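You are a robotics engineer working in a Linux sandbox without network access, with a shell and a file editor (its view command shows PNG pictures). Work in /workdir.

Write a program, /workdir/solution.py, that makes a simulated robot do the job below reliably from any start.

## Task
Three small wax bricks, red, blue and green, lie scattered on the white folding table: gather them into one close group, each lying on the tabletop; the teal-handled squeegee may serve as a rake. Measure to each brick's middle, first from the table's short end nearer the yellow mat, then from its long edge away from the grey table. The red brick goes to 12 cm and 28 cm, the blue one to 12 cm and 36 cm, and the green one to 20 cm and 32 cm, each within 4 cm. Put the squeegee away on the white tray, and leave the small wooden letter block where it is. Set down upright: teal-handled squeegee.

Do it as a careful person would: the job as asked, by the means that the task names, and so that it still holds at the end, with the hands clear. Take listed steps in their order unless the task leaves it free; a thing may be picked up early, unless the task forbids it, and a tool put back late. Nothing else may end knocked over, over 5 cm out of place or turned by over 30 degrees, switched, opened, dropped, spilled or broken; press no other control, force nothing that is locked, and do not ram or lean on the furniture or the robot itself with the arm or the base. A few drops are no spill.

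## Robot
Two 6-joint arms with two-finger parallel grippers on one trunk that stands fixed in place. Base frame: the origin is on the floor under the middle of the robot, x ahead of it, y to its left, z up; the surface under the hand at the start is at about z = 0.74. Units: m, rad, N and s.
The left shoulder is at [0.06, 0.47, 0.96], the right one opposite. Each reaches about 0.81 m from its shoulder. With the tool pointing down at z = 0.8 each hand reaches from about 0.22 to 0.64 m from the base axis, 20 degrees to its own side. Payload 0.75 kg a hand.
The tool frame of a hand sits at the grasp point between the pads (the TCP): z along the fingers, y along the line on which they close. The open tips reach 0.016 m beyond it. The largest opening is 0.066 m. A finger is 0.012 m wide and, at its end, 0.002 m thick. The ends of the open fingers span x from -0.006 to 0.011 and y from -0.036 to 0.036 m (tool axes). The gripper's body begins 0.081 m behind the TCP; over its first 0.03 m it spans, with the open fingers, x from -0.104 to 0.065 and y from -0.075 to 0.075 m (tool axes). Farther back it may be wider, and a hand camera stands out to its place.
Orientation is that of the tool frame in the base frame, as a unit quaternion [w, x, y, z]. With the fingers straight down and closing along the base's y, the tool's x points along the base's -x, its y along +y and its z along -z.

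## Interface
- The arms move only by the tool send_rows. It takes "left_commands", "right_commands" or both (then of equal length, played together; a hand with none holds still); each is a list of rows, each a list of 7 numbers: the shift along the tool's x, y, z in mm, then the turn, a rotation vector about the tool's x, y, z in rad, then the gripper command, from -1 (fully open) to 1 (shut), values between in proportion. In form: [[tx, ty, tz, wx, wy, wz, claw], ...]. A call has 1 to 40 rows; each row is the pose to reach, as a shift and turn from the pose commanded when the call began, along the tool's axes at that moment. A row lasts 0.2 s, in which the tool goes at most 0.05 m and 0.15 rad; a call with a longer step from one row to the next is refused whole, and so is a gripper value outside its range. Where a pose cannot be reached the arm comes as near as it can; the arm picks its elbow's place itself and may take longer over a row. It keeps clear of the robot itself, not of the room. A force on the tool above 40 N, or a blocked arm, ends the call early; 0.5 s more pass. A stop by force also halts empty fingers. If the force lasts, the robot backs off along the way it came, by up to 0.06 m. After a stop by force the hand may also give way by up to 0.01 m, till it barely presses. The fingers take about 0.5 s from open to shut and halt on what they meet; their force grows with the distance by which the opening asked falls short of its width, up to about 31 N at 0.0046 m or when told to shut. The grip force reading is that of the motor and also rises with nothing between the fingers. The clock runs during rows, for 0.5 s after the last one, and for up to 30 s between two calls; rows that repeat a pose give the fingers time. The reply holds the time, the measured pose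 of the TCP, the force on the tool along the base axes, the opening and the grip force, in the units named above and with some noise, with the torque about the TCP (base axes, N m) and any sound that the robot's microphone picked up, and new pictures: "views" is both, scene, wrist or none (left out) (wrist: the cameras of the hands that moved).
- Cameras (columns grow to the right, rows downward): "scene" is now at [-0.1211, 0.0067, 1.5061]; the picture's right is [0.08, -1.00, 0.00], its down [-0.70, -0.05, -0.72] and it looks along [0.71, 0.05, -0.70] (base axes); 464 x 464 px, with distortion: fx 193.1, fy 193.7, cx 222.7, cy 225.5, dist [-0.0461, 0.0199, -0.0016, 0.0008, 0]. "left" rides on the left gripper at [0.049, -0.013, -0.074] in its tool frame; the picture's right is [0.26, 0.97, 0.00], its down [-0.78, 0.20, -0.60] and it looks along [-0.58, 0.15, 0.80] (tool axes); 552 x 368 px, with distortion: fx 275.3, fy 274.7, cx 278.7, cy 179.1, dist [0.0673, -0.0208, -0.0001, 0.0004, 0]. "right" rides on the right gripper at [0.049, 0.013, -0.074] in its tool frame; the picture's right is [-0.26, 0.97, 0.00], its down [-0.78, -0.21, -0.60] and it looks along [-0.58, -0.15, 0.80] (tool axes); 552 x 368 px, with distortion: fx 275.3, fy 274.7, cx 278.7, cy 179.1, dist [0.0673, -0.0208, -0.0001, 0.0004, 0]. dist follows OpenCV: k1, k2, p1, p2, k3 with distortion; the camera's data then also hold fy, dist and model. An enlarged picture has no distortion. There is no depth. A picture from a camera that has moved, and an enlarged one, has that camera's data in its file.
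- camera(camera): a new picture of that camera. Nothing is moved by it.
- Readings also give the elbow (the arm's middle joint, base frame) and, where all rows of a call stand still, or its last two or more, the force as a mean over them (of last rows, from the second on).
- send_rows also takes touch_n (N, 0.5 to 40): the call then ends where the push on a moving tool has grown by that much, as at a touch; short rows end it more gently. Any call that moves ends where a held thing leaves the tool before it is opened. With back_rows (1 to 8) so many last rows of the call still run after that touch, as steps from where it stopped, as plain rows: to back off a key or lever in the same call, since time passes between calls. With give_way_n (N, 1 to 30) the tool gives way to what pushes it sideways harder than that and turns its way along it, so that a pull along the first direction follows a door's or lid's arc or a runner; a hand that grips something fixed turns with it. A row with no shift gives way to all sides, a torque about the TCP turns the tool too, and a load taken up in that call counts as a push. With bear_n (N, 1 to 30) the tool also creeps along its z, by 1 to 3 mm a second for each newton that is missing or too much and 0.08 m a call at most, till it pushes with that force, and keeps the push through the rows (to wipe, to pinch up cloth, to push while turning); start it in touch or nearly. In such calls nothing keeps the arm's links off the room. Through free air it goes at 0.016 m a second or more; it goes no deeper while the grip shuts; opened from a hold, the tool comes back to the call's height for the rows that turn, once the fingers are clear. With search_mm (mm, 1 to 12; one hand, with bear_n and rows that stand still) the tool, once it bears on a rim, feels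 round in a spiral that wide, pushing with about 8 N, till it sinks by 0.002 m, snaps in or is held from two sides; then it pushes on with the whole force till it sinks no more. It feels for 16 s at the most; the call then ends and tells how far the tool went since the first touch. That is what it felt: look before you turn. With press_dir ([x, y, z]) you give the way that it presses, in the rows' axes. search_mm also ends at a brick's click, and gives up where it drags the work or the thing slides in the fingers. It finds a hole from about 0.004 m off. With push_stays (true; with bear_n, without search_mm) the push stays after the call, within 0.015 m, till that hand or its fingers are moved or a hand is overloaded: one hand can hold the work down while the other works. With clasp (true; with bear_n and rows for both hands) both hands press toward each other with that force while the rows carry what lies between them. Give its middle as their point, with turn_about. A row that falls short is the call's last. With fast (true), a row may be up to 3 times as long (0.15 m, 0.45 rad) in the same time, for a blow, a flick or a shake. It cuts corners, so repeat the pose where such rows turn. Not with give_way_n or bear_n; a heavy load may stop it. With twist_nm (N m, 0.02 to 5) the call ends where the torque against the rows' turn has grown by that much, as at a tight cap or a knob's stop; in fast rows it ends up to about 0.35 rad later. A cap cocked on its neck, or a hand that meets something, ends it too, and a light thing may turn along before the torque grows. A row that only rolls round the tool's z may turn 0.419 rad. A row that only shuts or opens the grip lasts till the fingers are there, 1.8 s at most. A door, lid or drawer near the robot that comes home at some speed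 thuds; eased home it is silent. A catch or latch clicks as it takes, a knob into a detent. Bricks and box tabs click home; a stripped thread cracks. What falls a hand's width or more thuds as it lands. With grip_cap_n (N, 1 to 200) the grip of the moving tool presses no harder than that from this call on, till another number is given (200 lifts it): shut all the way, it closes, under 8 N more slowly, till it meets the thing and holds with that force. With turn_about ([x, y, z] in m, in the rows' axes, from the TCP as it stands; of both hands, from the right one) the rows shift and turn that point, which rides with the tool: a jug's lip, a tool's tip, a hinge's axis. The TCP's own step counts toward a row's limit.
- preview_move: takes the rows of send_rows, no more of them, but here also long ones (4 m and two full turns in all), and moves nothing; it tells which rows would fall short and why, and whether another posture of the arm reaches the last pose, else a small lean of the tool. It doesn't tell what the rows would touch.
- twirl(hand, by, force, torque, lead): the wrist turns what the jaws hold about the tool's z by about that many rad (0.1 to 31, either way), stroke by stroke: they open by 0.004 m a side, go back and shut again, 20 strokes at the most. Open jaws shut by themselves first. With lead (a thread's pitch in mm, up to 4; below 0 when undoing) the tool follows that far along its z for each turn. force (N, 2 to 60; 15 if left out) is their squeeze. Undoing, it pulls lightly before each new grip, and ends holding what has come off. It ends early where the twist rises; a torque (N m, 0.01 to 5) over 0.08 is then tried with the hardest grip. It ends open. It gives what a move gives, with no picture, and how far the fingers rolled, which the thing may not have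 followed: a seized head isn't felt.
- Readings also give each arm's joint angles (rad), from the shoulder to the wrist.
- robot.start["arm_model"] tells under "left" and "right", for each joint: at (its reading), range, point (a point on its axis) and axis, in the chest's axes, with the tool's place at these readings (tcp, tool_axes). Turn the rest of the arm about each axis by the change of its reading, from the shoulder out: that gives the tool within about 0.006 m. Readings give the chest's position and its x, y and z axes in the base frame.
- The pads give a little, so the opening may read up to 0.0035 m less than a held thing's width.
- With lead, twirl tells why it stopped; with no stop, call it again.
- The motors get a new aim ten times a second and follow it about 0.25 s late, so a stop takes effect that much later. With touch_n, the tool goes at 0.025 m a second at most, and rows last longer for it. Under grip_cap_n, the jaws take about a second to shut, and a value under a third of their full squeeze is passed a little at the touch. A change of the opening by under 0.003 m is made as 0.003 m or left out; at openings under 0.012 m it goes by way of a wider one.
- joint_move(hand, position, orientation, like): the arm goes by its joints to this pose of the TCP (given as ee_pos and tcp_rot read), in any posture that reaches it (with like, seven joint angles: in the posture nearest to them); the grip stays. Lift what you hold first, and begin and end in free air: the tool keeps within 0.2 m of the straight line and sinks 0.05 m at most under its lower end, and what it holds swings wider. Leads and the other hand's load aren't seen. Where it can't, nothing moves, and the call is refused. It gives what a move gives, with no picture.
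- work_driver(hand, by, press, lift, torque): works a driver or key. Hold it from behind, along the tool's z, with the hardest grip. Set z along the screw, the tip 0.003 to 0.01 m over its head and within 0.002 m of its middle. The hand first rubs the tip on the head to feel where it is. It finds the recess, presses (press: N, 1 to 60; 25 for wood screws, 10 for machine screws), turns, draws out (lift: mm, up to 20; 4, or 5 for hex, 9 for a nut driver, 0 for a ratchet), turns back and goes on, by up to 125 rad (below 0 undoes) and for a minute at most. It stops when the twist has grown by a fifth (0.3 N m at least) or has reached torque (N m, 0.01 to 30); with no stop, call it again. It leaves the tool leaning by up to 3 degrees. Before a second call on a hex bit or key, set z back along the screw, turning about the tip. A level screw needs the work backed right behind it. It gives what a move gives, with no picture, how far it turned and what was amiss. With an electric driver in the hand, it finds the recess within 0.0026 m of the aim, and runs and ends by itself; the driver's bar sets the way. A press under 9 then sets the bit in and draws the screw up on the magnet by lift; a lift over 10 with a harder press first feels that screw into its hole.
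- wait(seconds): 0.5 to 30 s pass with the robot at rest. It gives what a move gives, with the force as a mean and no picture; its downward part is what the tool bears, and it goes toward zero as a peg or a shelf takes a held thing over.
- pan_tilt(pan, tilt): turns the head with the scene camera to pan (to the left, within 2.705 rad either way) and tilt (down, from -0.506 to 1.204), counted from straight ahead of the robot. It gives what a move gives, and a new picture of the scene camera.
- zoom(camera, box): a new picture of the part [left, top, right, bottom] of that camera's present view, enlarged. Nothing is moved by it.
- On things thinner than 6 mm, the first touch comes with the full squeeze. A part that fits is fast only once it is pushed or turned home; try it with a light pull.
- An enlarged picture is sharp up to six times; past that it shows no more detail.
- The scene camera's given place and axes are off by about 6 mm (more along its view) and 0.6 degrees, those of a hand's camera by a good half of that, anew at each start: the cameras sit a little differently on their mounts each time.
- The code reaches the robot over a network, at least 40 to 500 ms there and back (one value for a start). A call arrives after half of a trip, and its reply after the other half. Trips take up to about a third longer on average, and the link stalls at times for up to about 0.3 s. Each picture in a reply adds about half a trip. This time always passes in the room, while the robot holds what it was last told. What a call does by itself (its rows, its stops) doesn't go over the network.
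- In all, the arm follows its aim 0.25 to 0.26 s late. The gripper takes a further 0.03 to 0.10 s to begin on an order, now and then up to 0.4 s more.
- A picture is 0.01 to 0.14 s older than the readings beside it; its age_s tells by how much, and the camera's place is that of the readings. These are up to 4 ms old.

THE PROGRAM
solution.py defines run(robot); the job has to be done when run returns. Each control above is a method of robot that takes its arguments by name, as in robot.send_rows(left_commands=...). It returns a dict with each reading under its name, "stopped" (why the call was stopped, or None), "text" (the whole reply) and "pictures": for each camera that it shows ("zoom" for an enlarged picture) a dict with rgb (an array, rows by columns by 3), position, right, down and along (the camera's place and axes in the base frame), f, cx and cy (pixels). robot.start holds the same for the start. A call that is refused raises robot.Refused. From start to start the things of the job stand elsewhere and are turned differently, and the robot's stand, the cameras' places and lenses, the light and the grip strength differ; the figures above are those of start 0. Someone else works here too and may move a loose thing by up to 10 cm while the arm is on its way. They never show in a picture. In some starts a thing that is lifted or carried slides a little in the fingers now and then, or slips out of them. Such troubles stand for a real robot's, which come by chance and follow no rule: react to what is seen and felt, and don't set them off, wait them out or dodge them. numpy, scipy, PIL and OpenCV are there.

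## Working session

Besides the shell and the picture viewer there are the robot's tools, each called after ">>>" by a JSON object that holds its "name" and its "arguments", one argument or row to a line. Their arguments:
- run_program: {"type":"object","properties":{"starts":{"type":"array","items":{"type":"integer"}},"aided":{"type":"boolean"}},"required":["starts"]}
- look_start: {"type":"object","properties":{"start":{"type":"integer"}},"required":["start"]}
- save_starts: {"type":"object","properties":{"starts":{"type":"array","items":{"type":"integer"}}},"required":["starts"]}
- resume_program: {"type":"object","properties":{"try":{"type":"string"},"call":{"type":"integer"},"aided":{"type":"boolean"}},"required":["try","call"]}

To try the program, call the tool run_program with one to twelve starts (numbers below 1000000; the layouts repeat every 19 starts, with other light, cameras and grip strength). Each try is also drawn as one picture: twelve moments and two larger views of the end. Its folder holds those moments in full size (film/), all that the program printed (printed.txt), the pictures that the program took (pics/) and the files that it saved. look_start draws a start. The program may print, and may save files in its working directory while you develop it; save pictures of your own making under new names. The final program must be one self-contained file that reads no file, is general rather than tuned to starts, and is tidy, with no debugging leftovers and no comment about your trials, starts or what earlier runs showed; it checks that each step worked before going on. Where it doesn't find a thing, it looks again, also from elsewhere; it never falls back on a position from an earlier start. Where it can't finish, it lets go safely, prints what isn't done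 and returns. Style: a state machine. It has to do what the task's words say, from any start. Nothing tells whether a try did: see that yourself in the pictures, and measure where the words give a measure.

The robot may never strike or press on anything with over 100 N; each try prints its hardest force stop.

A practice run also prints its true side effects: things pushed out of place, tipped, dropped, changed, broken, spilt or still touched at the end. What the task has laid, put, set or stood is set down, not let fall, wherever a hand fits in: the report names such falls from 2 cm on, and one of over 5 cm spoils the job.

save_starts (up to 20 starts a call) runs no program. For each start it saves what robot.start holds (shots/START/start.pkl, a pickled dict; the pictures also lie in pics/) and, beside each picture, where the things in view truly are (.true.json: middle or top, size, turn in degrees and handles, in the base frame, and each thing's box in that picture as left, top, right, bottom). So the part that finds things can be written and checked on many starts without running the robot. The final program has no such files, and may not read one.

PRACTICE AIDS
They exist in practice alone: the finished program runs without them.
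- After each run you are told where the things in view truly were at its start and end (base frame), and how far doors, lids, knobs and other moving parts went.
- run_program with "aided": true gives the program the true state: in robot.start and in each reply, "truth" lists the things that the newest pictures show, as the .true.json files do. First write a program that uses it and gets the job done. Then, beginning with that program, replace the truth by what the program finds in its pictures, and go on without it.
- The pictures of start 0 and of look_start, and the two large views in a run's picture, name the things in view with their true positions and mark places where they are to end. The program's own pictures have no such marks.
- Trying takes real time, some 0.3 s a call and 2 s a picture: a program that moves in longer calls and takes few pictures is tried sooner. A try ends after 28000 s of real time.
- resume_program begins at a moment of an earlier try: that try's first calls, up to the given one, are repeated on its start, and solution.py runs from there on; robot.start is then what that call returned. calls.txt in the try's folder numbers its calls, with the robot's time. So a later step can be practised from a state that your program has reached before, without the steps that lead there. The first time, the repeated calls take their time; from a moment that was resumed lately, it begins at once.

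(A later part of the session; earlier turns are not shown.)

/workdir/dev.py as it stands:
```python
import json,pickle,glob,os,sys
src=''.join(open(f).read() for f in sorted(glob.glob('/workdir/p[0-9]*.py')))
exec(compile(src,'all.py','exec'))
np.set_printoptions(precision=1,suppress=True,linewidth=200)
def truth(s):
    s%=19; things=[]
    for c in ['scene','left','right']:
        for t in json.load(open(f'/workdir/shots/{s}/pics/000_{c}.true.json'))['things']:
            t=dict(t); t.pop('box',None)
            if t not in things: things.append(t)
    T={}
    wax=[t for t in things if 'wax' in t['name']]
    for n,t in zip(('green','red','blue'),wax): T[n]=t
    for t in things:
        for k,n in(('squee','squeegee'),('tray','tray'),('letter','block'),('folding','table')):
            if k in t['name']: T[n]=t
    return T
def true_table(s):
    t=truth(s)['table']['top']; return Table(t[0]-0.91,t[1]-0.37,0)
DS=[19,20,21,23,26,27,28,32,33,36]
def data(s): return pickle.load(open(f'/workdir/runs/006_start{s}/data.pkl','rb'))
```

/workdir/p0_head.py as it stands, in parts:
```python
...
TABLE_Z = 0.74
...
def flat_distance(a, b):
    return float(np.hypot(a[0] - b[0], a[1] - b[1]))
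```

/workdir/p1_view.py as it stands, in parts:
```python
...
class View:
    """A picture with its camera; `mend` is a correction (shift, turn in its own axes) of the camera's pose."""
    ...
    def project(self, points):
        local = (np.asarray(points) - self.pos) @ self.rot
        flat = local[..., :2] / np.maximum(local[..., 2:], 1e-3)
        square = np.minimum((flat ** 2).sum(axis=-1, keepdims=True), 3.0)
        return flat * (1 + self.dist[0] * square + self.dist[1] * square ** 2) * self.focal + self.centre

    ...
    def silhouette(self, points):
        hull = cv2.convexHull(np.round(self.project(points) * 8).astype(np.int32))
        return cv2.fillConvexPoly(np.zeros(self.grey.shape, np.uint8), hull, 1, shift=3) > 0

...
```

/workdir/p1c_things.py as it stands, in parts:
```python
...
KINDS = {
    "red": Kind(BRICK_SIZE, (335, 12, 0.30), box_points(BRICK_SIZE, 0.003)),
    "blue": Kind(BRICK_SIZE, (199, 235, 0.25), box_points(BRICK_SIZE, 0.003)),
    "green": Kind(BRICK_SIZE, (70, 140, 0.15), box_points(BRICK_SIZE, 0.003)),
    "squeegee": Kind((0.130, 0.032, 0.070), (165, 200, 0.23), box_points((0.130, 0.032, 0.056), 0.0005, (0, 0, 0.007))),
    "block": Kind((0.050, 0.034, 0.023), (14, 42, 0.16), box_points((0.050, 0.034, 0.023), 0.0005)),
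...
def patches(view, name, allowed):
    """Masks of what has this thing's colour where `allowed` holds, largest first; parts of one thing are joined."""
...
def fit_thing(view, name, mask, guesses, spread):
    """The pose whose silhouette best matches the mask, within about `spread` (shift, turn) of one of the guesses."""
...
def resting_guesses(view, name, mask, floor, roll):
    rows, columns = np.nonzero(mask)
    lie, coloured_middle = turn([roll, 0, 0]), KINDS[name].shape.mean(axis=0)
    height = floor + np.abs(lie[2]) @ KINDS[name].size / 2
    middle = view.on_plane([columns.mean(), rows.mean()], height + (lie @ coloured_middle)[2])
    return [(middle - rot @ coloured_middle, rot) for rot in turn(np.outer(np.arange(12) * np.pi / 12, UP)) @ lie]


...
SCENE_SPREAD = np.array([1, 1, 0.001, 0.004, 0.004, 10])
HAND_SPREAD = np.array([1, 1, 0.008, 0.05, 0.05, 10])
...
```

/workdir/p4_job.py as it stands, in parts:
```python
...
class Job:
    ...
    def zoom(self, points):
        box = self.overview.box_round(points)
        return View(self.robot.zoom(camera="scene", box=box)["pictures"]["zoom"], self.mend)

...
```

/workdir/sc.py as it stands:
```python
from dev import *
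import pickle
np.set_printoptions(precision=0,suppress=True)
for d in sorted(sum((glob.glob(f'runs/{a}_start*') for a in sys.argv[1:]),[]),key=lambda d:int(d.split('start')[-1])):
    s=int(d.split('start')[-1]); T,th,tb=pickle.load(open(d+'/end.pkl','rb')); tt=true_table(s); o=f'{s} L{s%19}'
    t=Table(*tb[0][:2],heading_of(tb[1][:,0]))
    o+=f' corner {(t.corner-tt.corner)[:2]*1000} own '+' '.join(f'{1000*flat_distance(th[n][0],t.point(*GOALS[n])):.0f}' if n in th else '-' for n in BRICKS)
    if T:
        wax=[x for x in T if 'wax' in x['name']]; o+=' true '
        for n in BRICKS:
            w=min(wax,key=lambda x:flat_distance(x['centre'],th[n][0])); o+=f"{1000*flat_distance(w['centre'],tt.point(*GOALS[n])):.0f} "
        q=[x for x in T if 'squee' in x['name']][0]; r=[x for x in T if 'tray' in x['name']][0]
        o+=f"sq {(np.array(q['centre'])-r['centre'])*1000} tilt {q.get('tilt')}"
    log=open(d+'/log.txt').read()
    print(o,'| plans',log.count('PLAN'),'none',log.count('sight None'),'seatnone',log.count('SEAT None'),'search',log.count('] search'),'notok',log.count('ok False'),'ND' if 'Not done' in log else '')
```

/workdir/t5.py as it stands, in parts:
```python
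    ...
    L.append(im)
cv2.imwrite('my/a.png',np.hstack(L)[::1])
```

```bash
cd /workdir && python3 sc.py 014
```

```text
61 L4 corner [-6.  7.] own 6 21 11 true 7 20 9 sq [ 4.  0. 38.] tilt 0 | plans 7 none 0 seatnone 0 search 0 notok 0 
67 L10 corner [-8. -4.] own 9 15 11 true 10 15 5 sq [-2.  3. 38.] tilt 0 | plans 6 none 0 seatnone 0 search 0 notok 0 
68 L11 corner [-7. -2.] own 7 5 7 true 11 3 8 sq [ 0.  6. 38.] tilt 0 | plans 5 none 0 seatnone 0 search 0 notok 0 
69 L12 corner [ 3. -0.] own 2 2 12 true 2 2 11 sq [ 1.  4. 38.] tilt 0 | plans 5 none 0 seatnone 0 search 0 notok 0 
70 L13 corner [-5. -9.] own 0 5 8 true 6 10 9 sq [ 0. -1. 38.] tilt 0 | plans 8 none 1 seatnone 0 search 2 notok 0 
71 L14 corner [17.  3.] own 7 7 10 true 7 5 9 sq [ 1.  2. 38.] tilt 0 | plans 8 none 1 seatnone 0 search 0 notok 0 
72 L15 corner [-12.  -5.] own 2 7 53 true 7 5 88 sq [ 2. -2. 38.] tilt 0 | plans 5 none 0 seatnone 0 search 0 notok 0 ND
73 L16 corner [ 4. -2.] own 4 8 9 true 1 7 4 sq [ 2. -1. 38.] tilt 0 | plans 8 none 1 seatnone 0 search 0 notok 2 
74 L17 corner [-7.  2.] own 2 4 5 true 3 3 6 sq [-3.  8. 38.] tilt 0 | plans 5 none 0 seatnone 0 search 0 notok 0 
75 L18 corner [-12.  -4.] own 11 22 11 true 17 15 7 sq [-3. -2. 38.] tilt 0 | plans 5 none 1 seatnone 0 search 0 notok 0 
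```

```bash
cd /workdir && tail -12 runs/014_start72/log.txt | cut -c1-150; grep -E "^      green|PLAN" runs/014_start72/log.txt | cut -c1-170; echo; grep -B7 -A3 "] search" runs/014_start70/log.txt | cut -c1-120; ls runs/014_start72/*.pkl | tail -2; sed -n '/#25 /,/#62 /p' runs/014_start73/log.txt | grep -v -E "^      (tray|blue|green|squeegee|block)"| cut -c1-150 | head -70
```

```text
      #183 move right [0.364 0.027 0.876] ok True err [ 1.2 -0.6  0.9] str 0.518 F [-2.1, -2.6, -9.9] op 0.0543
      #184 move right [ 0.342 -0.012  0.96 ] ok True err [ 0.2 -0.3  3.3] str 0.573 F [-14.9, -25.9, -7.2] op 0.0543
      #185 move right [ 0.34 -0.47  1.02] ok True err [-0.4  2.1 -1.4] str 0.382 F [1.9, 0.7, -9.3] op 0.0661
      tray [0.357 0.043 0.749] hd 114 tilt 0.0 mis -0.55
      block [ 0.581 -0.284  0.752] hd 91 tilt 0.0 mis 0.05
      red [ 0.336 -0.193  0.749] hd 96 tilt 0.0 mis 0.10
      blue [ 0.343 -0.119  0.749] hd 92 tilt 0.0 mis 0.06
      green [ 0.369 -0.135  0.749] hd 173 tilt 0.0 mis 0.09
      squeegee [0.359 0.042 0.787] hd 81 tilt 0.0 mis 0.10
[199s #186] choose
[199s #186] finish
Not done: the green is not in its place.
      green [ 0.567 -0.151  0.749] hd 80 tilt 0.0 mis 0.18
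   PLAN draw right lean 8 inward 0 cost 2.4 red [ 0.518 -0.267  0.749] hd 75 tilt 0.0 mis 0.09 [-0.18   0.072  0.   ]
      green [ 0.567 -0.151  0.749] hd 81 tilt 0.0 mis 0.17
   PLAN carry left lean 25 cost 4.9 final True blue [0.507 0.004 0.749] hd -48 tilt 0.0 mis 0.00 -> blue [ 0.338 -0.114  0.749] hd -90 tilt 0.0 mis 0.00
      green [ 0.567 -0.151  0.749] hd 81 tilt 0.0 mis 0.18
   PLAN carry right lean 25 cost 1.7 final True green [ 0.567 -0.151  0.749] hd 81 tilt 0.0 mis 0.00 -> green [ 0.418 -0.154  0.749] hd -15 tilt 0.0 mis 0.00
      green [ 0.402 -0.139  0.749] hd -10 tilt 0.0 mis 0.11
   PLAN carry right lean 0 cost 2.7 final False squeegee [ 0.284 -0.304  0.775] hd 31 tilt 0.0 mis 0.00 -> squeegee [ 0.475 -0.2    0.775] hd 20 tilt 0.0 mis 0.00
      green [ 0.402 -0.141  0.749] hd 164 tilt 0.0 mis 0.07
   PLAN carry right lean 24 cost 0.8 final True squeegee [ 0.473 -0.198  0.775] hd 19 tilt 0.1 mis 0.00 -> squeegee [0.355 0.042 0.787] hd 81 tilt 0.0 mis 0.00
      green [ 0.369 -0.135  0.749] hd 173 tilt 0.0 mis 0.09

      #183 move right [ 0.295 -0.006  0.96 ] ok True err [-1.1 -1.3 -2. ] str 0.557 F [0.4, 1.6, -7.2] op 0.0543
      #185 move right [ 0.34 -0.47  1.02] ok True err [-1.  -0.6 -1.5] str 0.382 F [-12.7, 1.4, -7.1] op 0.0661
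      tray [0.338 0.097 0.749] hd 150 tilt 0.0 mis -1.26
      block [ 0.724 -0.29   0.751] hd 90 tilt 0.0 mis 0.18
      red [ 0.296 -0.2    0.749] hd 107 tilt 0.0 mis 0.10
      blue [ 0.291 -0.122  0.749] hd 92 tilt 0.0 mis 0.08
      squeegee [ 0.309 -0.022  0.775] hd 163 tilt 0.0 mis 0.11
[210s #186] search
[210s #187] choose
   PLAN carry left lean 24 cost 1.2 final True squeegee [ 0.309 -0.022  0.775] hd -17 tilt 0.0 mis 0.00 -> squeegee [0.3
[210s #187] reach
--
      #218 move left [ 0.288 -0.005  0.96 ] ok True err [-1.8 -1.   2.4] str 0.563 F [-11.3, 22.5, -5.7] op 0.0543
      #219 move left [0.34 0.47 1.02] ok True err [-0.1 -0.7 -1.7] str 0.382 F [-9.9, -1.0, -6.6] op 0.0661
      tray [0.337 0.1   0.749] hd 150 tilt 0.0 mis -1.21
      block [ 0.724 -0.29   0.751] hd 90 tilt 0.0 mis 0.20
      red [ 0.296 -0.2    0.749] hd 107 tilt 0.0 mis 0.10
      blue [ 0.291 -0.122  0.749] hd 92 tilt 0.0 mis 0.07
      squeegee [ 0.308 -0.016  0.775] hd 154 tilt 0.0 mis 0.07
[248s #220] search
[248s #221] choose
   PLAN carry left lean 12 cost 2.2 final True squeegee [ 0.308 -0.016  0.775] hd -26 tilt 0.0 mis 0.00 -> squeegee [0.3
[248s #221] reach
runs/014_start72/pic186.pkl
runs/014_start72/start.pkl
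      #25 move right [ 0.484 -0.175  0.753] ok True err [-1.1  0.3  3. ] str 0.519 F [-1.3, -2.2, 12.1] op 0.0651
      #26 move right [ 0.483 -0.175  0.758] ok True err [-1.4 -0.6 -1.6] str 0.518 F [16.1, 10.8, -8.2] op 0.0659
[48s #26] grip
    #28 held 9 grip [ 0.933 -0.318 18.79 ]
    opening 0.0429
[50s #28] carry
      #29 move right [ 0.48  -0.176  0.792] ok True err [ 1.3  0.2 -2.7] str 0.518 F [-2.3, -0.2, -9.8] op 0.0429
      #30 move right [ 0.454 -0.17   0.792] ok True err [ 0.8 -0.7  0.2] str 0.501 F [17.9, 13.4, -6.7] op 0.0429
   #31 STOPPED stopped in row 6 (right hand): the held thing left the tool; the commanded pose is now the measured one
      #31 move right [ 0.377 -0.152  0.792] ok False err [ 1.3 -1.3  0.9] str 0.453 F [6.4, 6.6, 1.1] op 0.0
[56s #31] survey
      #32 move right [ 0.378 -0.153  0.872] ok True err [ 0.3 -0.6 -2.6] str 0.465 F [-0.9, -1.3, -9.2] op 0.0
      #33 move right [ 0.379 -0.154  0.96 ] ok True err [ 0.1 -1.1  1.1] str 0.492 F [-0.2, -1.4, -9.3] op 0.0
      #34 move right [ 0.34 -0.47  1.02] ok True err [-2.1  2.4 -2.3] str 0.382 F [9.3, -0.2, -2.6] op 0.0655
      red [ 0.38  -0.155  0.749] hd 172 tilt 0.0 mis 0.11
[63s #35] choose
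   PLAN carry right lean 0 cost 0.0 final True red [ 0.38  -0.155  0.749] hd -8 tilt 0.0 mis 0.00 -> red [ 0.352 -0.141  0.749] hd 0 tilt 0.0 mis 0.00
[63s #35] reach
      #36 move right [ 0.383 -0.156  0.96 ] ok True err [ 1.7 -2.4 -1.9] str 0.493 F [-13.5, -13.1, -4.4] op 0.0655
      #37 move right [ 0.383 -0.156  0.859] ok True err [-1.2  0.3  1.7] str 0.462 F [3.4, 2.9, 4.6] op 0.0655
    #39 sight red [ 0.382 -0.155  0.737] hd -7 tilt 0.9 mis 0.02 off [  1.564   0.603 -12.059] up [0.207 0.83 ]
      #40 move right [ 0.385 -0.154  0.792] ok True err [ 1.2  0.3 -0.5] str 0.457 F [3.5, 2.9, 5.9] op 0.0655
    #41 sight red [ 0.382 -0.155  0.737] hd -8 tilt 1.7 mis 0.01 off [-0.42  -0.09  -0.122] up [1.176 1.27 ]
      #42 move right [ 0.384 -0.155  0.759] ok True err [0.2 0.7 0.1] str 0.459 F [-11.5, -11.2, 4.9] op 0.0655
      #43 move right [ 0.384 -0.155  0.756] ok True err [1.5 2.2 1.1] str 0.459 F [-1.9, -0.1, 4.9] op 0.0655
      #44 move right [ 0.384 -0.155  0.753] ok True err [2.4 2.8 2.6] str 0.459 F [-5.5, -3.6, 7.4] op 0.0655
      #45 move right [ 0.384 -0.155  0.75 ] ok True err [2.4 2.9 5.5] str 0.459 F [-0.7, -1.2, 12.0] op 0.0655
      #46 move right [ 0.387 -0.152  0.757] ok True err [0.4 0.2 1.5] str 0.462 F [-5.1, -5.8, -6.1] op 0.0655
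[80s #46] grip
    #48 SLID 13 grip [ 5.845 -0.031 22.616]
    opening 0.0429
[82s #48] carry
      #49 move right [ 0.388 -0.15   0.796] ok True err [-0.6 -1.2 -6.5] str 0.465 F [1.8, 1.9, -7.9] op 0.0444
   #50 STOPPED stopped in row 1 (right hand): the held thing left the tool; the commanded pose is now the measured one
      #50 move right [ 0.382 -0.148  0.796] ok False err [ 5.4 -1.9 -2. ] str 0.461 F [1.9, 4.4, 1.3] op 0.0
[85s #50] survey
      #51 move right [ 0.388 -0.15   0.873] ok True err [-0.6 -0.6 -1.9] str 0.477 F [-1.6, -0.8, -7.9] op 0.0
      #52 move right [ 0.387 -0.15   0.96 ] ok True err [1.3 0.6 0.5] str 0.499 F [-0.2, -0.6, -9.6] op 0.0
      #53 move right [ 0.34 -0.47  1.02] ok True err [-4.3  0.8 -4.2] str 0.382 F [10.1, 0.4, -2.2] op 0.0659
      red [ 0.384 -0.153  0.749] hd -5 tilt 0.0 mis 0.13
[92s #54] choose
   PLAN carry right lean 15 cost 0.2 final True red [ 0.384 -0.153  0.749] hd -5 tilt 0.0 mis 0.00 -> red [ 0.352 -0.141  0.749] hd 0 tilt 0.0 mis 0.0
[92s #54] reach
      #55 move right [ 0.359 -0.151  0.96 ] ok True err [ 1.7 -4.7 -2.8] str 0.481 F [-11.0, -13.1, -4.3] op 0.0659
      #56 move right [ 0.359 -0.151  0.858] ok True err [0.6 2.3 1.3] str 0.418 F [3.2, 2.3, 6.4] op 0.0659
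    #58 sight red [ 0.388 -0.151  0.74 ] hd -5 tilt 1.0 mis 0.02 off [ 3.671  1.837 -9.181] up [0.974 0.174]
      #59 move right [ 0.377 -0.15   0.796] ok True err [ 0.7 -0.1  2.4] str 0.424 F [-10.1, -11.4, 4.8] op 0.0659
    #60 sight red [ 0.387 -0.151  0.739] hd -5 tilt 0.3 mis 0.06 off [-0.766 -0.122 -0.671] up [0.166 0.234]
      #61 move right [ 0.384 -0.151  0.763] ok True err [-0.6 -0.3 -1. ] str 0.424 F [-8.9, -9.9, 5.1] op 0.0659
      #62 move right [ 0.385 -0.151  0.76 ] ok True err [-0.3 -0.5 -1.3] str 0.425 F [-9.5, -10.3, 5.2] op 0.0659
```

```bash
cd /workdir && cat > t7.py <<'EOF'
from dev import *
import pickle
np.set_printoptions(precision=3,suppress=True)
L=[]
for a in sys.argv[1:]:
    d,n,name=a.split(':'); d=glob.glob(f'runs/{d[:3]}_start{d[4:]}')[0]
    r=pickle.load(open(f'{d}/pic{int(n):03d}.pkl','rb')); st=r['state']; (k,p),=r['pictures'].items()
    v=View(p,st[3] if k=='zoom' else None); im=p['rgb'][...,::-1]
    c=v.project(st[2][name][0]).astype(int); w=50 if k=='zoom' else 180; c=np.clip(c,w,v.size-w)
    crop=lambda i: cv2.resize(i[c[1]-w:c[1]+w,c[0]-w:c[0]+w],(400,400),interpolation=cv2.INTER_NEAREST)
    row=[crop(im)]
    for m in patches(v,name,lambda q: flat_distance(q,st[2][name][0])<.15)[:3]:
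        f=fit_thing(v,name,m,resting_guesses(v,name,m,TABLE_Z,0),SCENE_SPREAD if k=='zoom' else HAND_SPREAD); o=im.copy(); o[m]=(255,0,255)
        if f:
            print(a,m.sum(),f.pos,f.misfit); s=v.silhouette(KINDS[name].shape@f.rot.T+f.pos); o[s&~(cv2.erode(s.astype(np.uint8),np.ones((3,3)))>0)]=(0,0,0)
        row.append(crop(o))
    L.append(np.hstack(row+[row[0]*0]*(4-len(row))))
cv2.imwrite('my/a.png',np.vstack(L))
EOF
python3 t7.py 014_72:186:green 014_70:186:green 014_73:48:red
```

```text
014_72:186:green 265 [ 0.369 -0.135  0.749] 0.08679245283018867
014_72:186:green 532 [ 0.402 -0.139  0.749] 0.11278195488721804
014_70:186:green 462 [ 0.379 -0.167  0.749] 0.45454545454545453
014_73:48:red 24755 [ 0.381 -0.15   0.738] 0.09141587558069077
```

View /workdir/my/a.png

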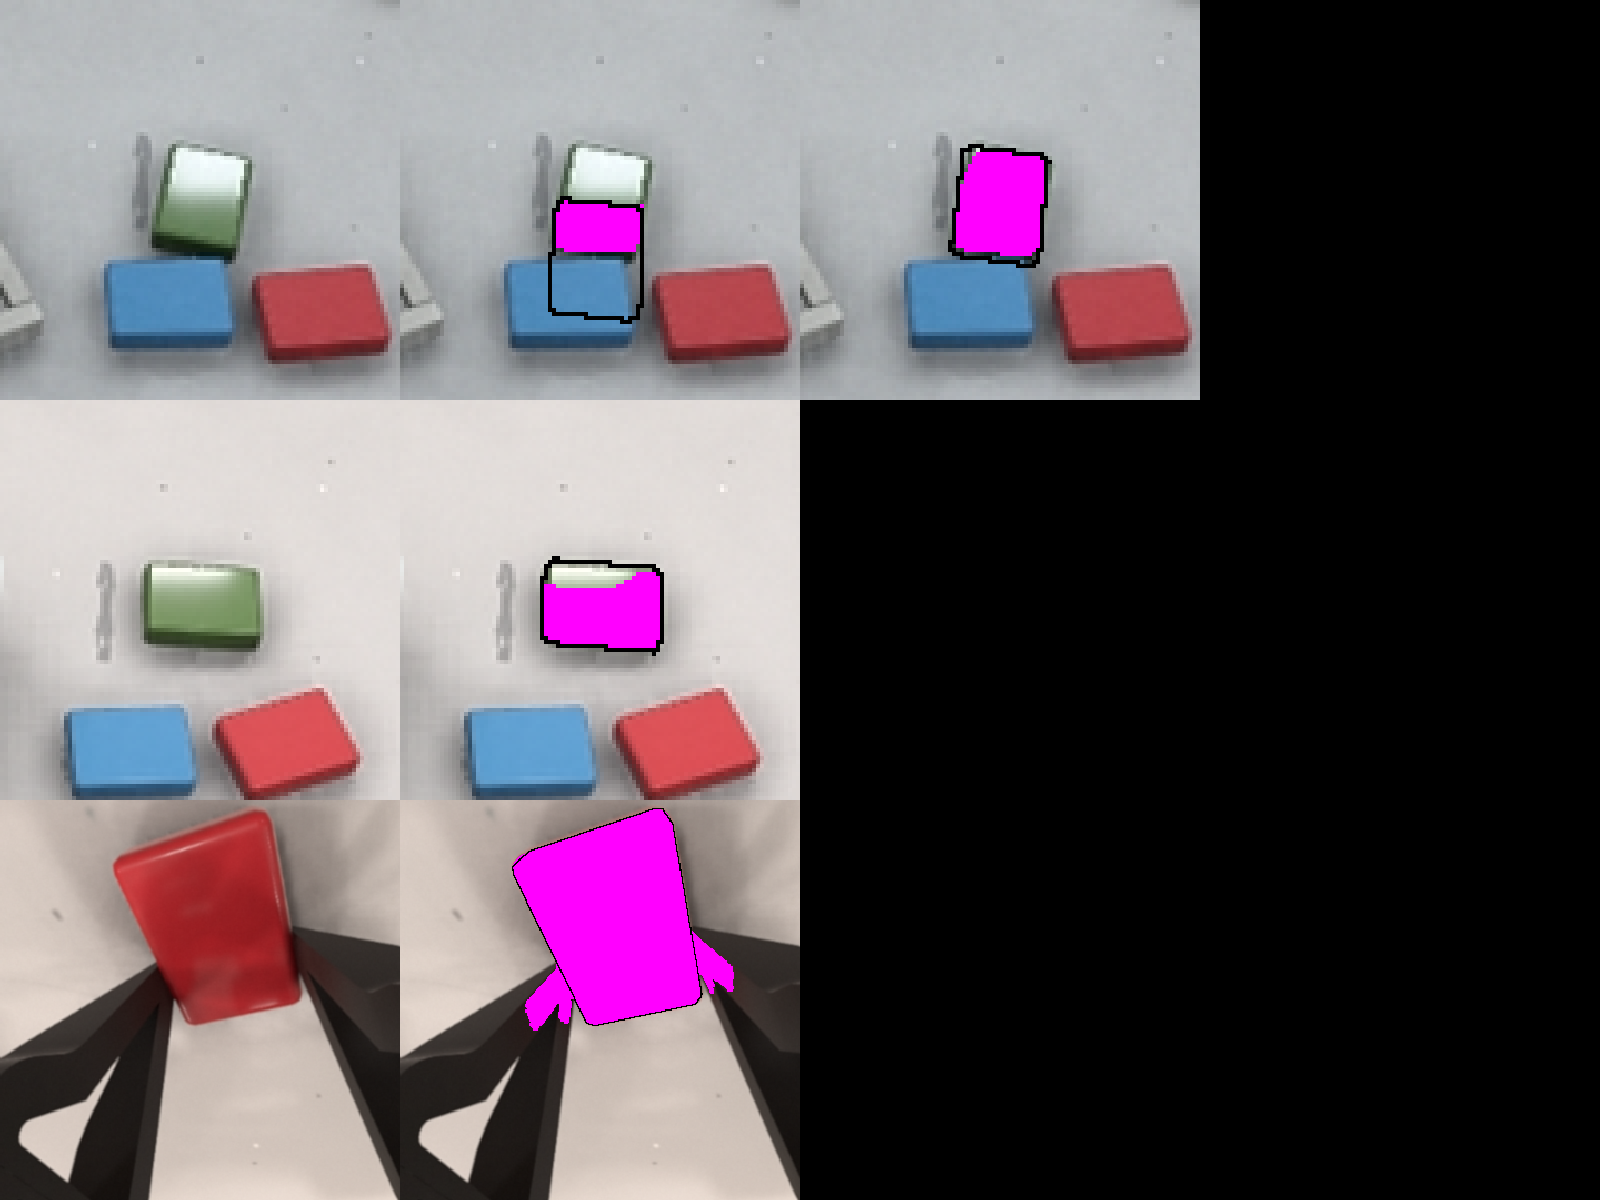

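```bash
cd /workdir && ls && cat build.sh && wc -l p*.py && cat p0_head.py p1_view.py
```

```text
__pycache__
build.sh
cal.py
cal2.py
camerr.py
col.py
dbg.py
dbg1.py
dev.py
ev1.py
evplan.py
explore_tail.py
g1.py
g2.py
held.py
jm.py
jm2.py
kin.py
lay.py
lg.sh
mk.py
mont.py
my
p0_head.py
p1_view.py
p1b_table.py
p1c_things.py
p1d_tray.py
p2_arm.py
p3_plan.py
p4_job.py
pics
pk.py
reach.py
runs
sc.py
shots
solution.py
start0
t1.py
t2.py
t3.py
t4.py
t5.py
t6.py
t7.py
t_data.py
t_move.py
tab.py
#!/bin/bash
cd /workdir
cat $(ls p[0-9]*.py | LC_ALL=C sort) > solution.py
[ -n "$DEBUG" ] && cat dbg.py >> solution.py
python3 -m py_compile solution.py && wc -l solution.py
   45 p0_head.py
   86 p1_view.py
   77 p1b_table.py
  176 p1c_things.py
   35 p1d_tray.py
  168 p2_arm.py
  343 p3_plan.py
  309 p4_job.py
   12 pk.py
 1251 total
from collections import Counter
from itertools import product

import cv2
import numpy as np
from scipy.optimize import least_squares
from scipy.spatial.transform import Rotation

UP = np.array([0.0, 0.0, 1.0])
TABLE_Z = 0.74


# ------------------------------------------------------------------ geometry

def turn(vector):
    return Rotation.from_rotvec(vector).as_matrix()


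def turn_of(matrix):
    return Rotation.from_matrix(matrix).as_rotvec()


def yawed(angle):
    return turn(UP * angle)


def heading_of(vector):
    return float(np.arctan2(vector[1], vector[0]))


def towards(angle):
    return np.array([np.cos(angle), np.sin(angle), 0.0])


def wrap(angle, period=2 * np.pi):
    return (angle + period / 2) % period - period / 2


def tool_axes(heading, lean=0.0):
    """Fingers down and leaning along `heading`, the way the hand's camera looks."""
    return yawed(heading) @ turn([0.0, np.pi - lean, 0.0])


def flat_distance(a, b):
    return float(np.hypot(a[0] - b[0], a[1] - b[1]))


# -------------------------------------------------------------------- vision

class View:
    """A picture with its camera; `mend` is a correction (shift, turn in its own axes) of the camera's pose."""

    def __init__(self, picture, mend=None):
        self.given_pos = np.array(picture["position"], float)
        self.given_rot = Rotation.from_matrix(np.column_stack([picture["right"], picture["down"], picture["along"]])).as_matrix()
        self.correct(np.zeros(6) if mend is None else mend)
        self.focal = np.array([picture["f"], picture.get("fy", picture["f"])], float)
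        self.centre = np.array([picture["cx"], picture["cy"]], float)
        self.dist = np.array(picture.get("dist", np.zeros(5)), float)
        rgb = cv2.GaussianBlur(picture["rgb"].astype(np.float32), (0, 0), 0.6)
        self.size = np.array(rgb.shape[1::-1])
        some = rgb[::4, ::4].reshape(-1, 3)
        pale = some[np.ptp(some, axis=1) < 0.25 * some.max(axis=1) + 1]
        light = pale.mean(axis=1)
        self.rgb = rgb / np.median(pale[light >= np.percentile(light, 75)], axis=0).astype(np.float32)
        self.hue, self.saturation, self.value = cv2.split(cv2.cvtColor(self.rgb, cv2.COLOR_RGB2HSV))
        self.grey = self.rgb.mean(axis=2)

    def correct(self, mend):
        self.pos = self.given_pos + mend[:3]
        self.rot = self.given_rot @ turn(mend[3:])

    def project(self, points):
        local = (np.asarray(points) - self.pos) @ self.rot
        flat = local[..., :2] / np.maximum(local[..., 2:], 1e-3)
        square = np.minimum((flat ** 2).sum(axis=-1, keepdims=True), 3.0)
        return flat * (1 + self.dist[0] * square + self.dist[1] * square ** 2) * self.focal + self.centre

    def straighten(self, pixels):
        """Pixels as they would lie without distortion, counted from the picture's centre."""
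        flat = seen = (np.asarray(pixels, float) - self.centre) / self.focal
        for _ in range(5):
            square = (flat ** 2).sum(axis=-1, keepdims=True)
            flat = seen / (1 + self.dist[0] * square + self.dist[1] * square ** 2)
        return flat * self.focal

    def on_plane(self, pixels, height):
        flat = self.straighten(pixels) / self.focal
        return self.along_rays(np.concatenate([flat, np.ones_like(flat[..., :1])], axis=-1), height)

    def along_rays(self, rays, height):
        """Where rays, given in the camera's axes, come down to `height`."""
        rays = rays @ self.rot.T
        return self.pos + rays * (height - self.pos[2]) / np.minimum(rays[..., 2:], -1e-3)

    def sample(self, layer, points):
        """The layer's values at a grid of points in the room; nan outside the picture."""
        pixels = self.project(points).astype(np.float32)
        return cv2.remap(layer.astype(np.float32), pixels[..., 0], pixels[..., 1], cv2.INTER_LINEAR,
                         borderMode=cv2.BORDER_CONSTANT, borderValue=np.nan)

    def coloured(self, colour):
        low, high, saturation = colour
        return ((self.hue - low) % 360 < (high - low) % 360) & (self.saturation > saturation) & (self.value > 0.14)

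    def silhouette(self, points):
        hull = cv2.convexHull(np.round(self.project(points) * 8).astype(np.int32))
        return cv2.fillConvexPoly(np.zeros(self.grey.shape, np.uint8), hull, 1, shift=3) > 0

    def box_round(self, points):
        pixels = self.project(points)
        return [int(v) for v in np.clip(np.r_[pixels.min(axis=0), pixels.max(axis=0)], 0, np.tile(self.size - 1, 2))]


class Table:
    """The white table. Places on it count from its near short end and from its right long edge."""

    LENGTH, WIDTH = 1.80, 0.74

    def __init__(self, x, y, yaw):
        self.corner, self.rot = np.array([x, y, TABLE_Z]), yawed(yaw)

    def point(self, along, across, height=0.0):
        return self.corner + np.stack(np.broadcast_arrays(along, across, height), axis=-1) @ self.rot.T

    def patch(self, first, last):
        """The corners of a stretch of the table, with a margin at its sides."""
        return self.point(np.array([first, first, last, last]), np.array([-0.05, self.WIDTH + 0.05] * 2))

    def measure(self, points):
        return (np.asarray(points) - self.corner) @ self.rot
```

```bash
cd /workdir && cat p1c_things.py
```

```text
def box_points(size, rounding, middle=(0, 0, 0)):
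    signs = np.array([[a, b, c] for a in (-1, 1) for b in (-1, 1) for c in (-1, 1)])
    bulges = np.array([[1, 0, 0], [0, 1, 0], [0, 0, 1], [1, 1, 0], [1, 0, 1], [0, 1, 1]])
    bulges = bulges / np.linalg.norm(bulges, axis=1, keepdims=True)
    return (signs[:, None] * (np.array(size) / 2 - rounding + rounding * bulges)).reshape(-1, 3) + middle


class Kind:
    """A thing's size (long side first) and the colour (hues from, to, least saturation) and shape of its coloured part."""

    def __init__(self, size, colour=None, shape=None):
        self.size, self.colour, self.shape = np.array(size), colour, shape


BRICK_SIZE = (0.060, 0.044, 0.018)
BRICKS = ("red", "blue", "green")
KINDS = {
    "red": Kind(BRICK_SIZE, (335, 12, 0.30), box_points(BRICK_SIZE, 0.003)),
    "blue": Kind(BRICK_SIZE, (199, 235, 0.25), box_points(BRICK_SIZE, 0.003)),
    "green": Kind(BRICK_SIZE, (70, 140, 0.15), box_points(BRICK_SIZE, 0.003)),
    "squeegee": Kind((0.130, 0.032, 0.070), (165, 200, 0.23), box_points((0.130, 0.032, 0.056), 0.0005, (0, 0, 0.007))),
    "block": Kind((0.050, 0.034, 0.023), (14, 42, 0.16), box_points((0.050, 0.034, 0.023), 0.0005)),
    "tray": Kind((0.160, 0.130, 0.018)),
}


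class Thing:
    def __init__(self, name, pos, rot, misfit=0.0, size=None):
        self.name, self.pos, self.rot, self.misfit = name, pos, rot, misfit
        self.size = KINDS[name].size if size is None else np.array(size)

    @property
    def heading(self):
        return heading_of(self.rot[:, 0])

    @property
    def tilt(self):
        return float(np.arccos(np.clip(self.rot[2, 2], -1, 1)))

    @property
    def tipped(self):
        return self.tilt > 0.7

    @property
    def foot(self):
        return self.pos - self.rot[:, 2] * self.size[2] / 2

    @property
    def height(self):
        return float(np.abs(self.rot[2]) @ self.size)

    def clearance(self, points):
        """Distance of each point from the thing's box."""
        outside = np.abs((points - self.pos) @ self.rot) - self.size / 2
        return np.linalg.norm(np.maximum(outside, 0), axis=-1) + np.minimum(outside.max(axis=-1), 0)


def with_glare(view, mask):
    """The mask filled out over the glare that borders on it; None where there is none."""
    _, labels, stats, _ = cv2.connectedComponentsWithStats((view.grey > 1.06).astype(np.uint8))
    beside = np.unique(labels[cv2.dilate(mask.astype(np.uint8), np.ones((15, 15), np.uint8)) > 0])
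    spots = [i for i in beside if i > 0 and 0.05 < stats[i, cv2.CC_STAT_AREA] / mask.sum() < 8]
    if not spots:
        return None
    pixels = cv2.findNonZero((mask | np.isin(labels, spots)).astype(np.uint8))
    return cv2.fillConvexPoly(np.zeros(mask.shape, np.uint8), cv2.convexHull(pixels), 1) > 0


def patches(view, name, allowed):
    """Masks of what has this thing's colour where `allowed` holds, largest first; parts of one thing are joined."""
    kind = KINDS[name]
    coloured = view.coloured(kind.colour).astype(np.uint8)
    count, labels, stats, middles = cv2.connectedComponentsWithStats(cv2.morphologyEx(coloured, cv2.MORPH_OPEN, np.ones((3, 3), np.uint8)))
    places, areas = view.on_plane(middles, TABLE_Z + kind.size[2] / 2), stats[:, cv2.CC_STAT_AREA]
    left = [i for i in np.argsort(-areas) if i > 0 and areas[i] >= 25 and allowed(places[i])]
    found = []
    while left and len(found) < 3:
        group = [i for i in left if flat_distance(places[i], places[left[0]]) < kind.size[0] and areas[i] > 0.05 * areas[left[0]]]
        left = [i for i in left if i not in group]
        found.append(np.isin(labels, group))
    if found:
        rims = cv2.connectedComponents(coloured)[1]
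        shiny = with_glare(view, np.isin(rims, rims[found[0]]))
        found += [] if shiny is None else [shiny]
    return found


def free_outline(view, name, mask):
    """The mask's outline without the stretches along the picture's rim, the robot's black parts or other things."""
    covers = (view.value < 0.36) & (view.saturation < 0.25)
    for other in set(BRICKS + ("squeegee",)) - {name}:
        covers |= view.coloured(KINDS[other].colour) & ~mask
    hidden = cv2.dilate(cv2.morphologyEx(covers.astype(np.uint8), cv2.MORPH_OPEN, np.ones((4, 4), np.uint8)), np.ones((7, 7), np.uint8))
    hidden[:2], hidden[-2:], hidden[:, :2], hidden[:, -2:] = 1, 1, 1, 1
    contours, _ = cv2.findContours(mask.astype(np.uint8), cv2.RETR_EXTERNAL, cv2.CHAIN_APPROX_NONE)
    pixels = np.vstack([contour[:, 0] for contour in contours])
    pixels = pixels[hidden[pixels[:, 1], pixels[:, 0]] == 0]
    return view.straighten(pixels[::len(pixels) // 120 + 1]), hidden.astype(bool)


def outline_errors(view, outline, points):
    """How many pixels each outline point lies outside the silhouette of the convex body of `points`."""
    local = (points - view.pos) @ view.rot
    flat = local[:, :2] / np.maximum(local[:, 2:], 0.005) * view.focal
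    hull = flat[cv2.convexHull(flat.astype(np.float32), returnPoints=False)[:, 0]]
    edges = np.roll(hull, -1, axis=0) - hull
    normals = edges[:, ::-1] * [1, -1] / (np.linalg.norm(edges, axis=1, keepdims=True) + 1e-9)
    return (outline @ normals.T - (normals * hull).sum(axis=1)).max(axis=1) + 0.5


def fit_thing(view, name, mask, guesses, spread):
    """The pose whose silhouette best matches the mask, within about `spread` (shift, turn) of one of the guesses."""
    shape = KINDS[name].shape
    outline, hidden = free_outline(view, name, mask)
    if len(outline) < 20:
        return None

    def pose(change, guess):
        level = yawed(heading_of(guess[1][:, 0]))
        return guess[0] + level @ change[:3], turn(level @ change[3:]) @ guess[1]

    def errors(change, guess):
        pos, rot = pose(change, guess)
        off = outline_errors(view, outline, shape @ rot.T + pos)
        return np.r_[np.sign(off) * np.sqrt(np.log1p(off ** 2)) * np.sqrt(30 / len(off)), change / spread]

    guesses = sorted(guesses, key=lambda guess: np.sum(errors(np.zeros(6), guess) ** 2))[:3]
    fits = [(least_squares(errors, np.zeros(6), args=(guess,), x_scale=[0.01] * 3 + [0.2] * 3, max_nfev=40), guess) for guess in guesses]
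    fit, guess = min(fits, key=lambda pair: pair[0].cost)
    pos, rot = pose(fit.x, guess)
    hidden |= (view.saturation > 0.28) & ~mask
    wrong = (view.silhouette(shape @ rot.T + pos) != mask) & ~hidden
    return Thing(name, pos, rot, misfit=wrong.sum() / mask.sum())


def resting_guesses(view, name, mask, floor, roll):
    lie, coloured_middle = turn([roll, 0, 0]), KINDS[name].shape.mean(axis=0)
    height = floor + np.abs(lie[2]) @ KINDS[name].size / 2
    middle = view.on_plane([columns.mean(), rows.mean()], height + (lie @ coloured_middle)[2])
    return [(middle - rot @ coloured_middle, rot) for rot in turn(np.outer(np.arange(12) * np.pi / 12, UP)) @ lie]


def find_thing(view, name, allowed, spread, floor=TABLE_Z):
    """The thing resting on `floor`, upright or, where that fits much better, on its side; None where nothing fits."""
    def best_fit(roll):
        fits = [fit_thing(view, name, mask, resting_guesses(view, name, mask, floor, roll), spread) for mask in masks]
        return min((fit for fit in fits if fit and fit.misfit < 0.45), key=lambda fit: fit.misfit, default=None)

    masks = patches(view, name, allowed)
    upright = best_fit(0.0)
    if upright and upright.misfit < 0.15:
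        return upright
    lying = best_fit(np.pi / 2)
    return lying if lying and lying.misfit < (0.4 * upright.misfit if upright else 0.2) else upright


def refit(view, name, guesses, spread):
    """The thing near one of the guessed poses; None unless it fits well."""
    fits = [fit_thing(view, name, mask, guesses, spread) for mask in patches(view, name, lambda place: True)[:1]]
    return next((fit for fit in fits if fit and fit.misfit < 0.15), None)


def has_left(view, thing, allowed):
    """Whether most of what shows of a thing lies outside the place where it was."""
    masks = patches(view, thing.name, allowed)
    was = view.silhouette(box_points(thing.size + 0.008, 0.0) @ thing.rot.T + thing.pos)
    return bool(masks) and (masks[0] & ~was).sum() > max(0.3 * masks[0].sum(), 40)


SCENE_SPREAD = np.array([1, 1, 0.001, 0.004, 0.004, 10])
HAND_SPREAD = np.array([1, 1, 0.008, 0.05, 0.05, 10])
HELD_SPREAD = np.array([0.01, 0.002, 0.03, 0.015, 0.15, 0.015])
SET_DOWN_SPREAD = np.array([0.02, 0.02, 0.002, 0.1, 0.03, 0.1])
```

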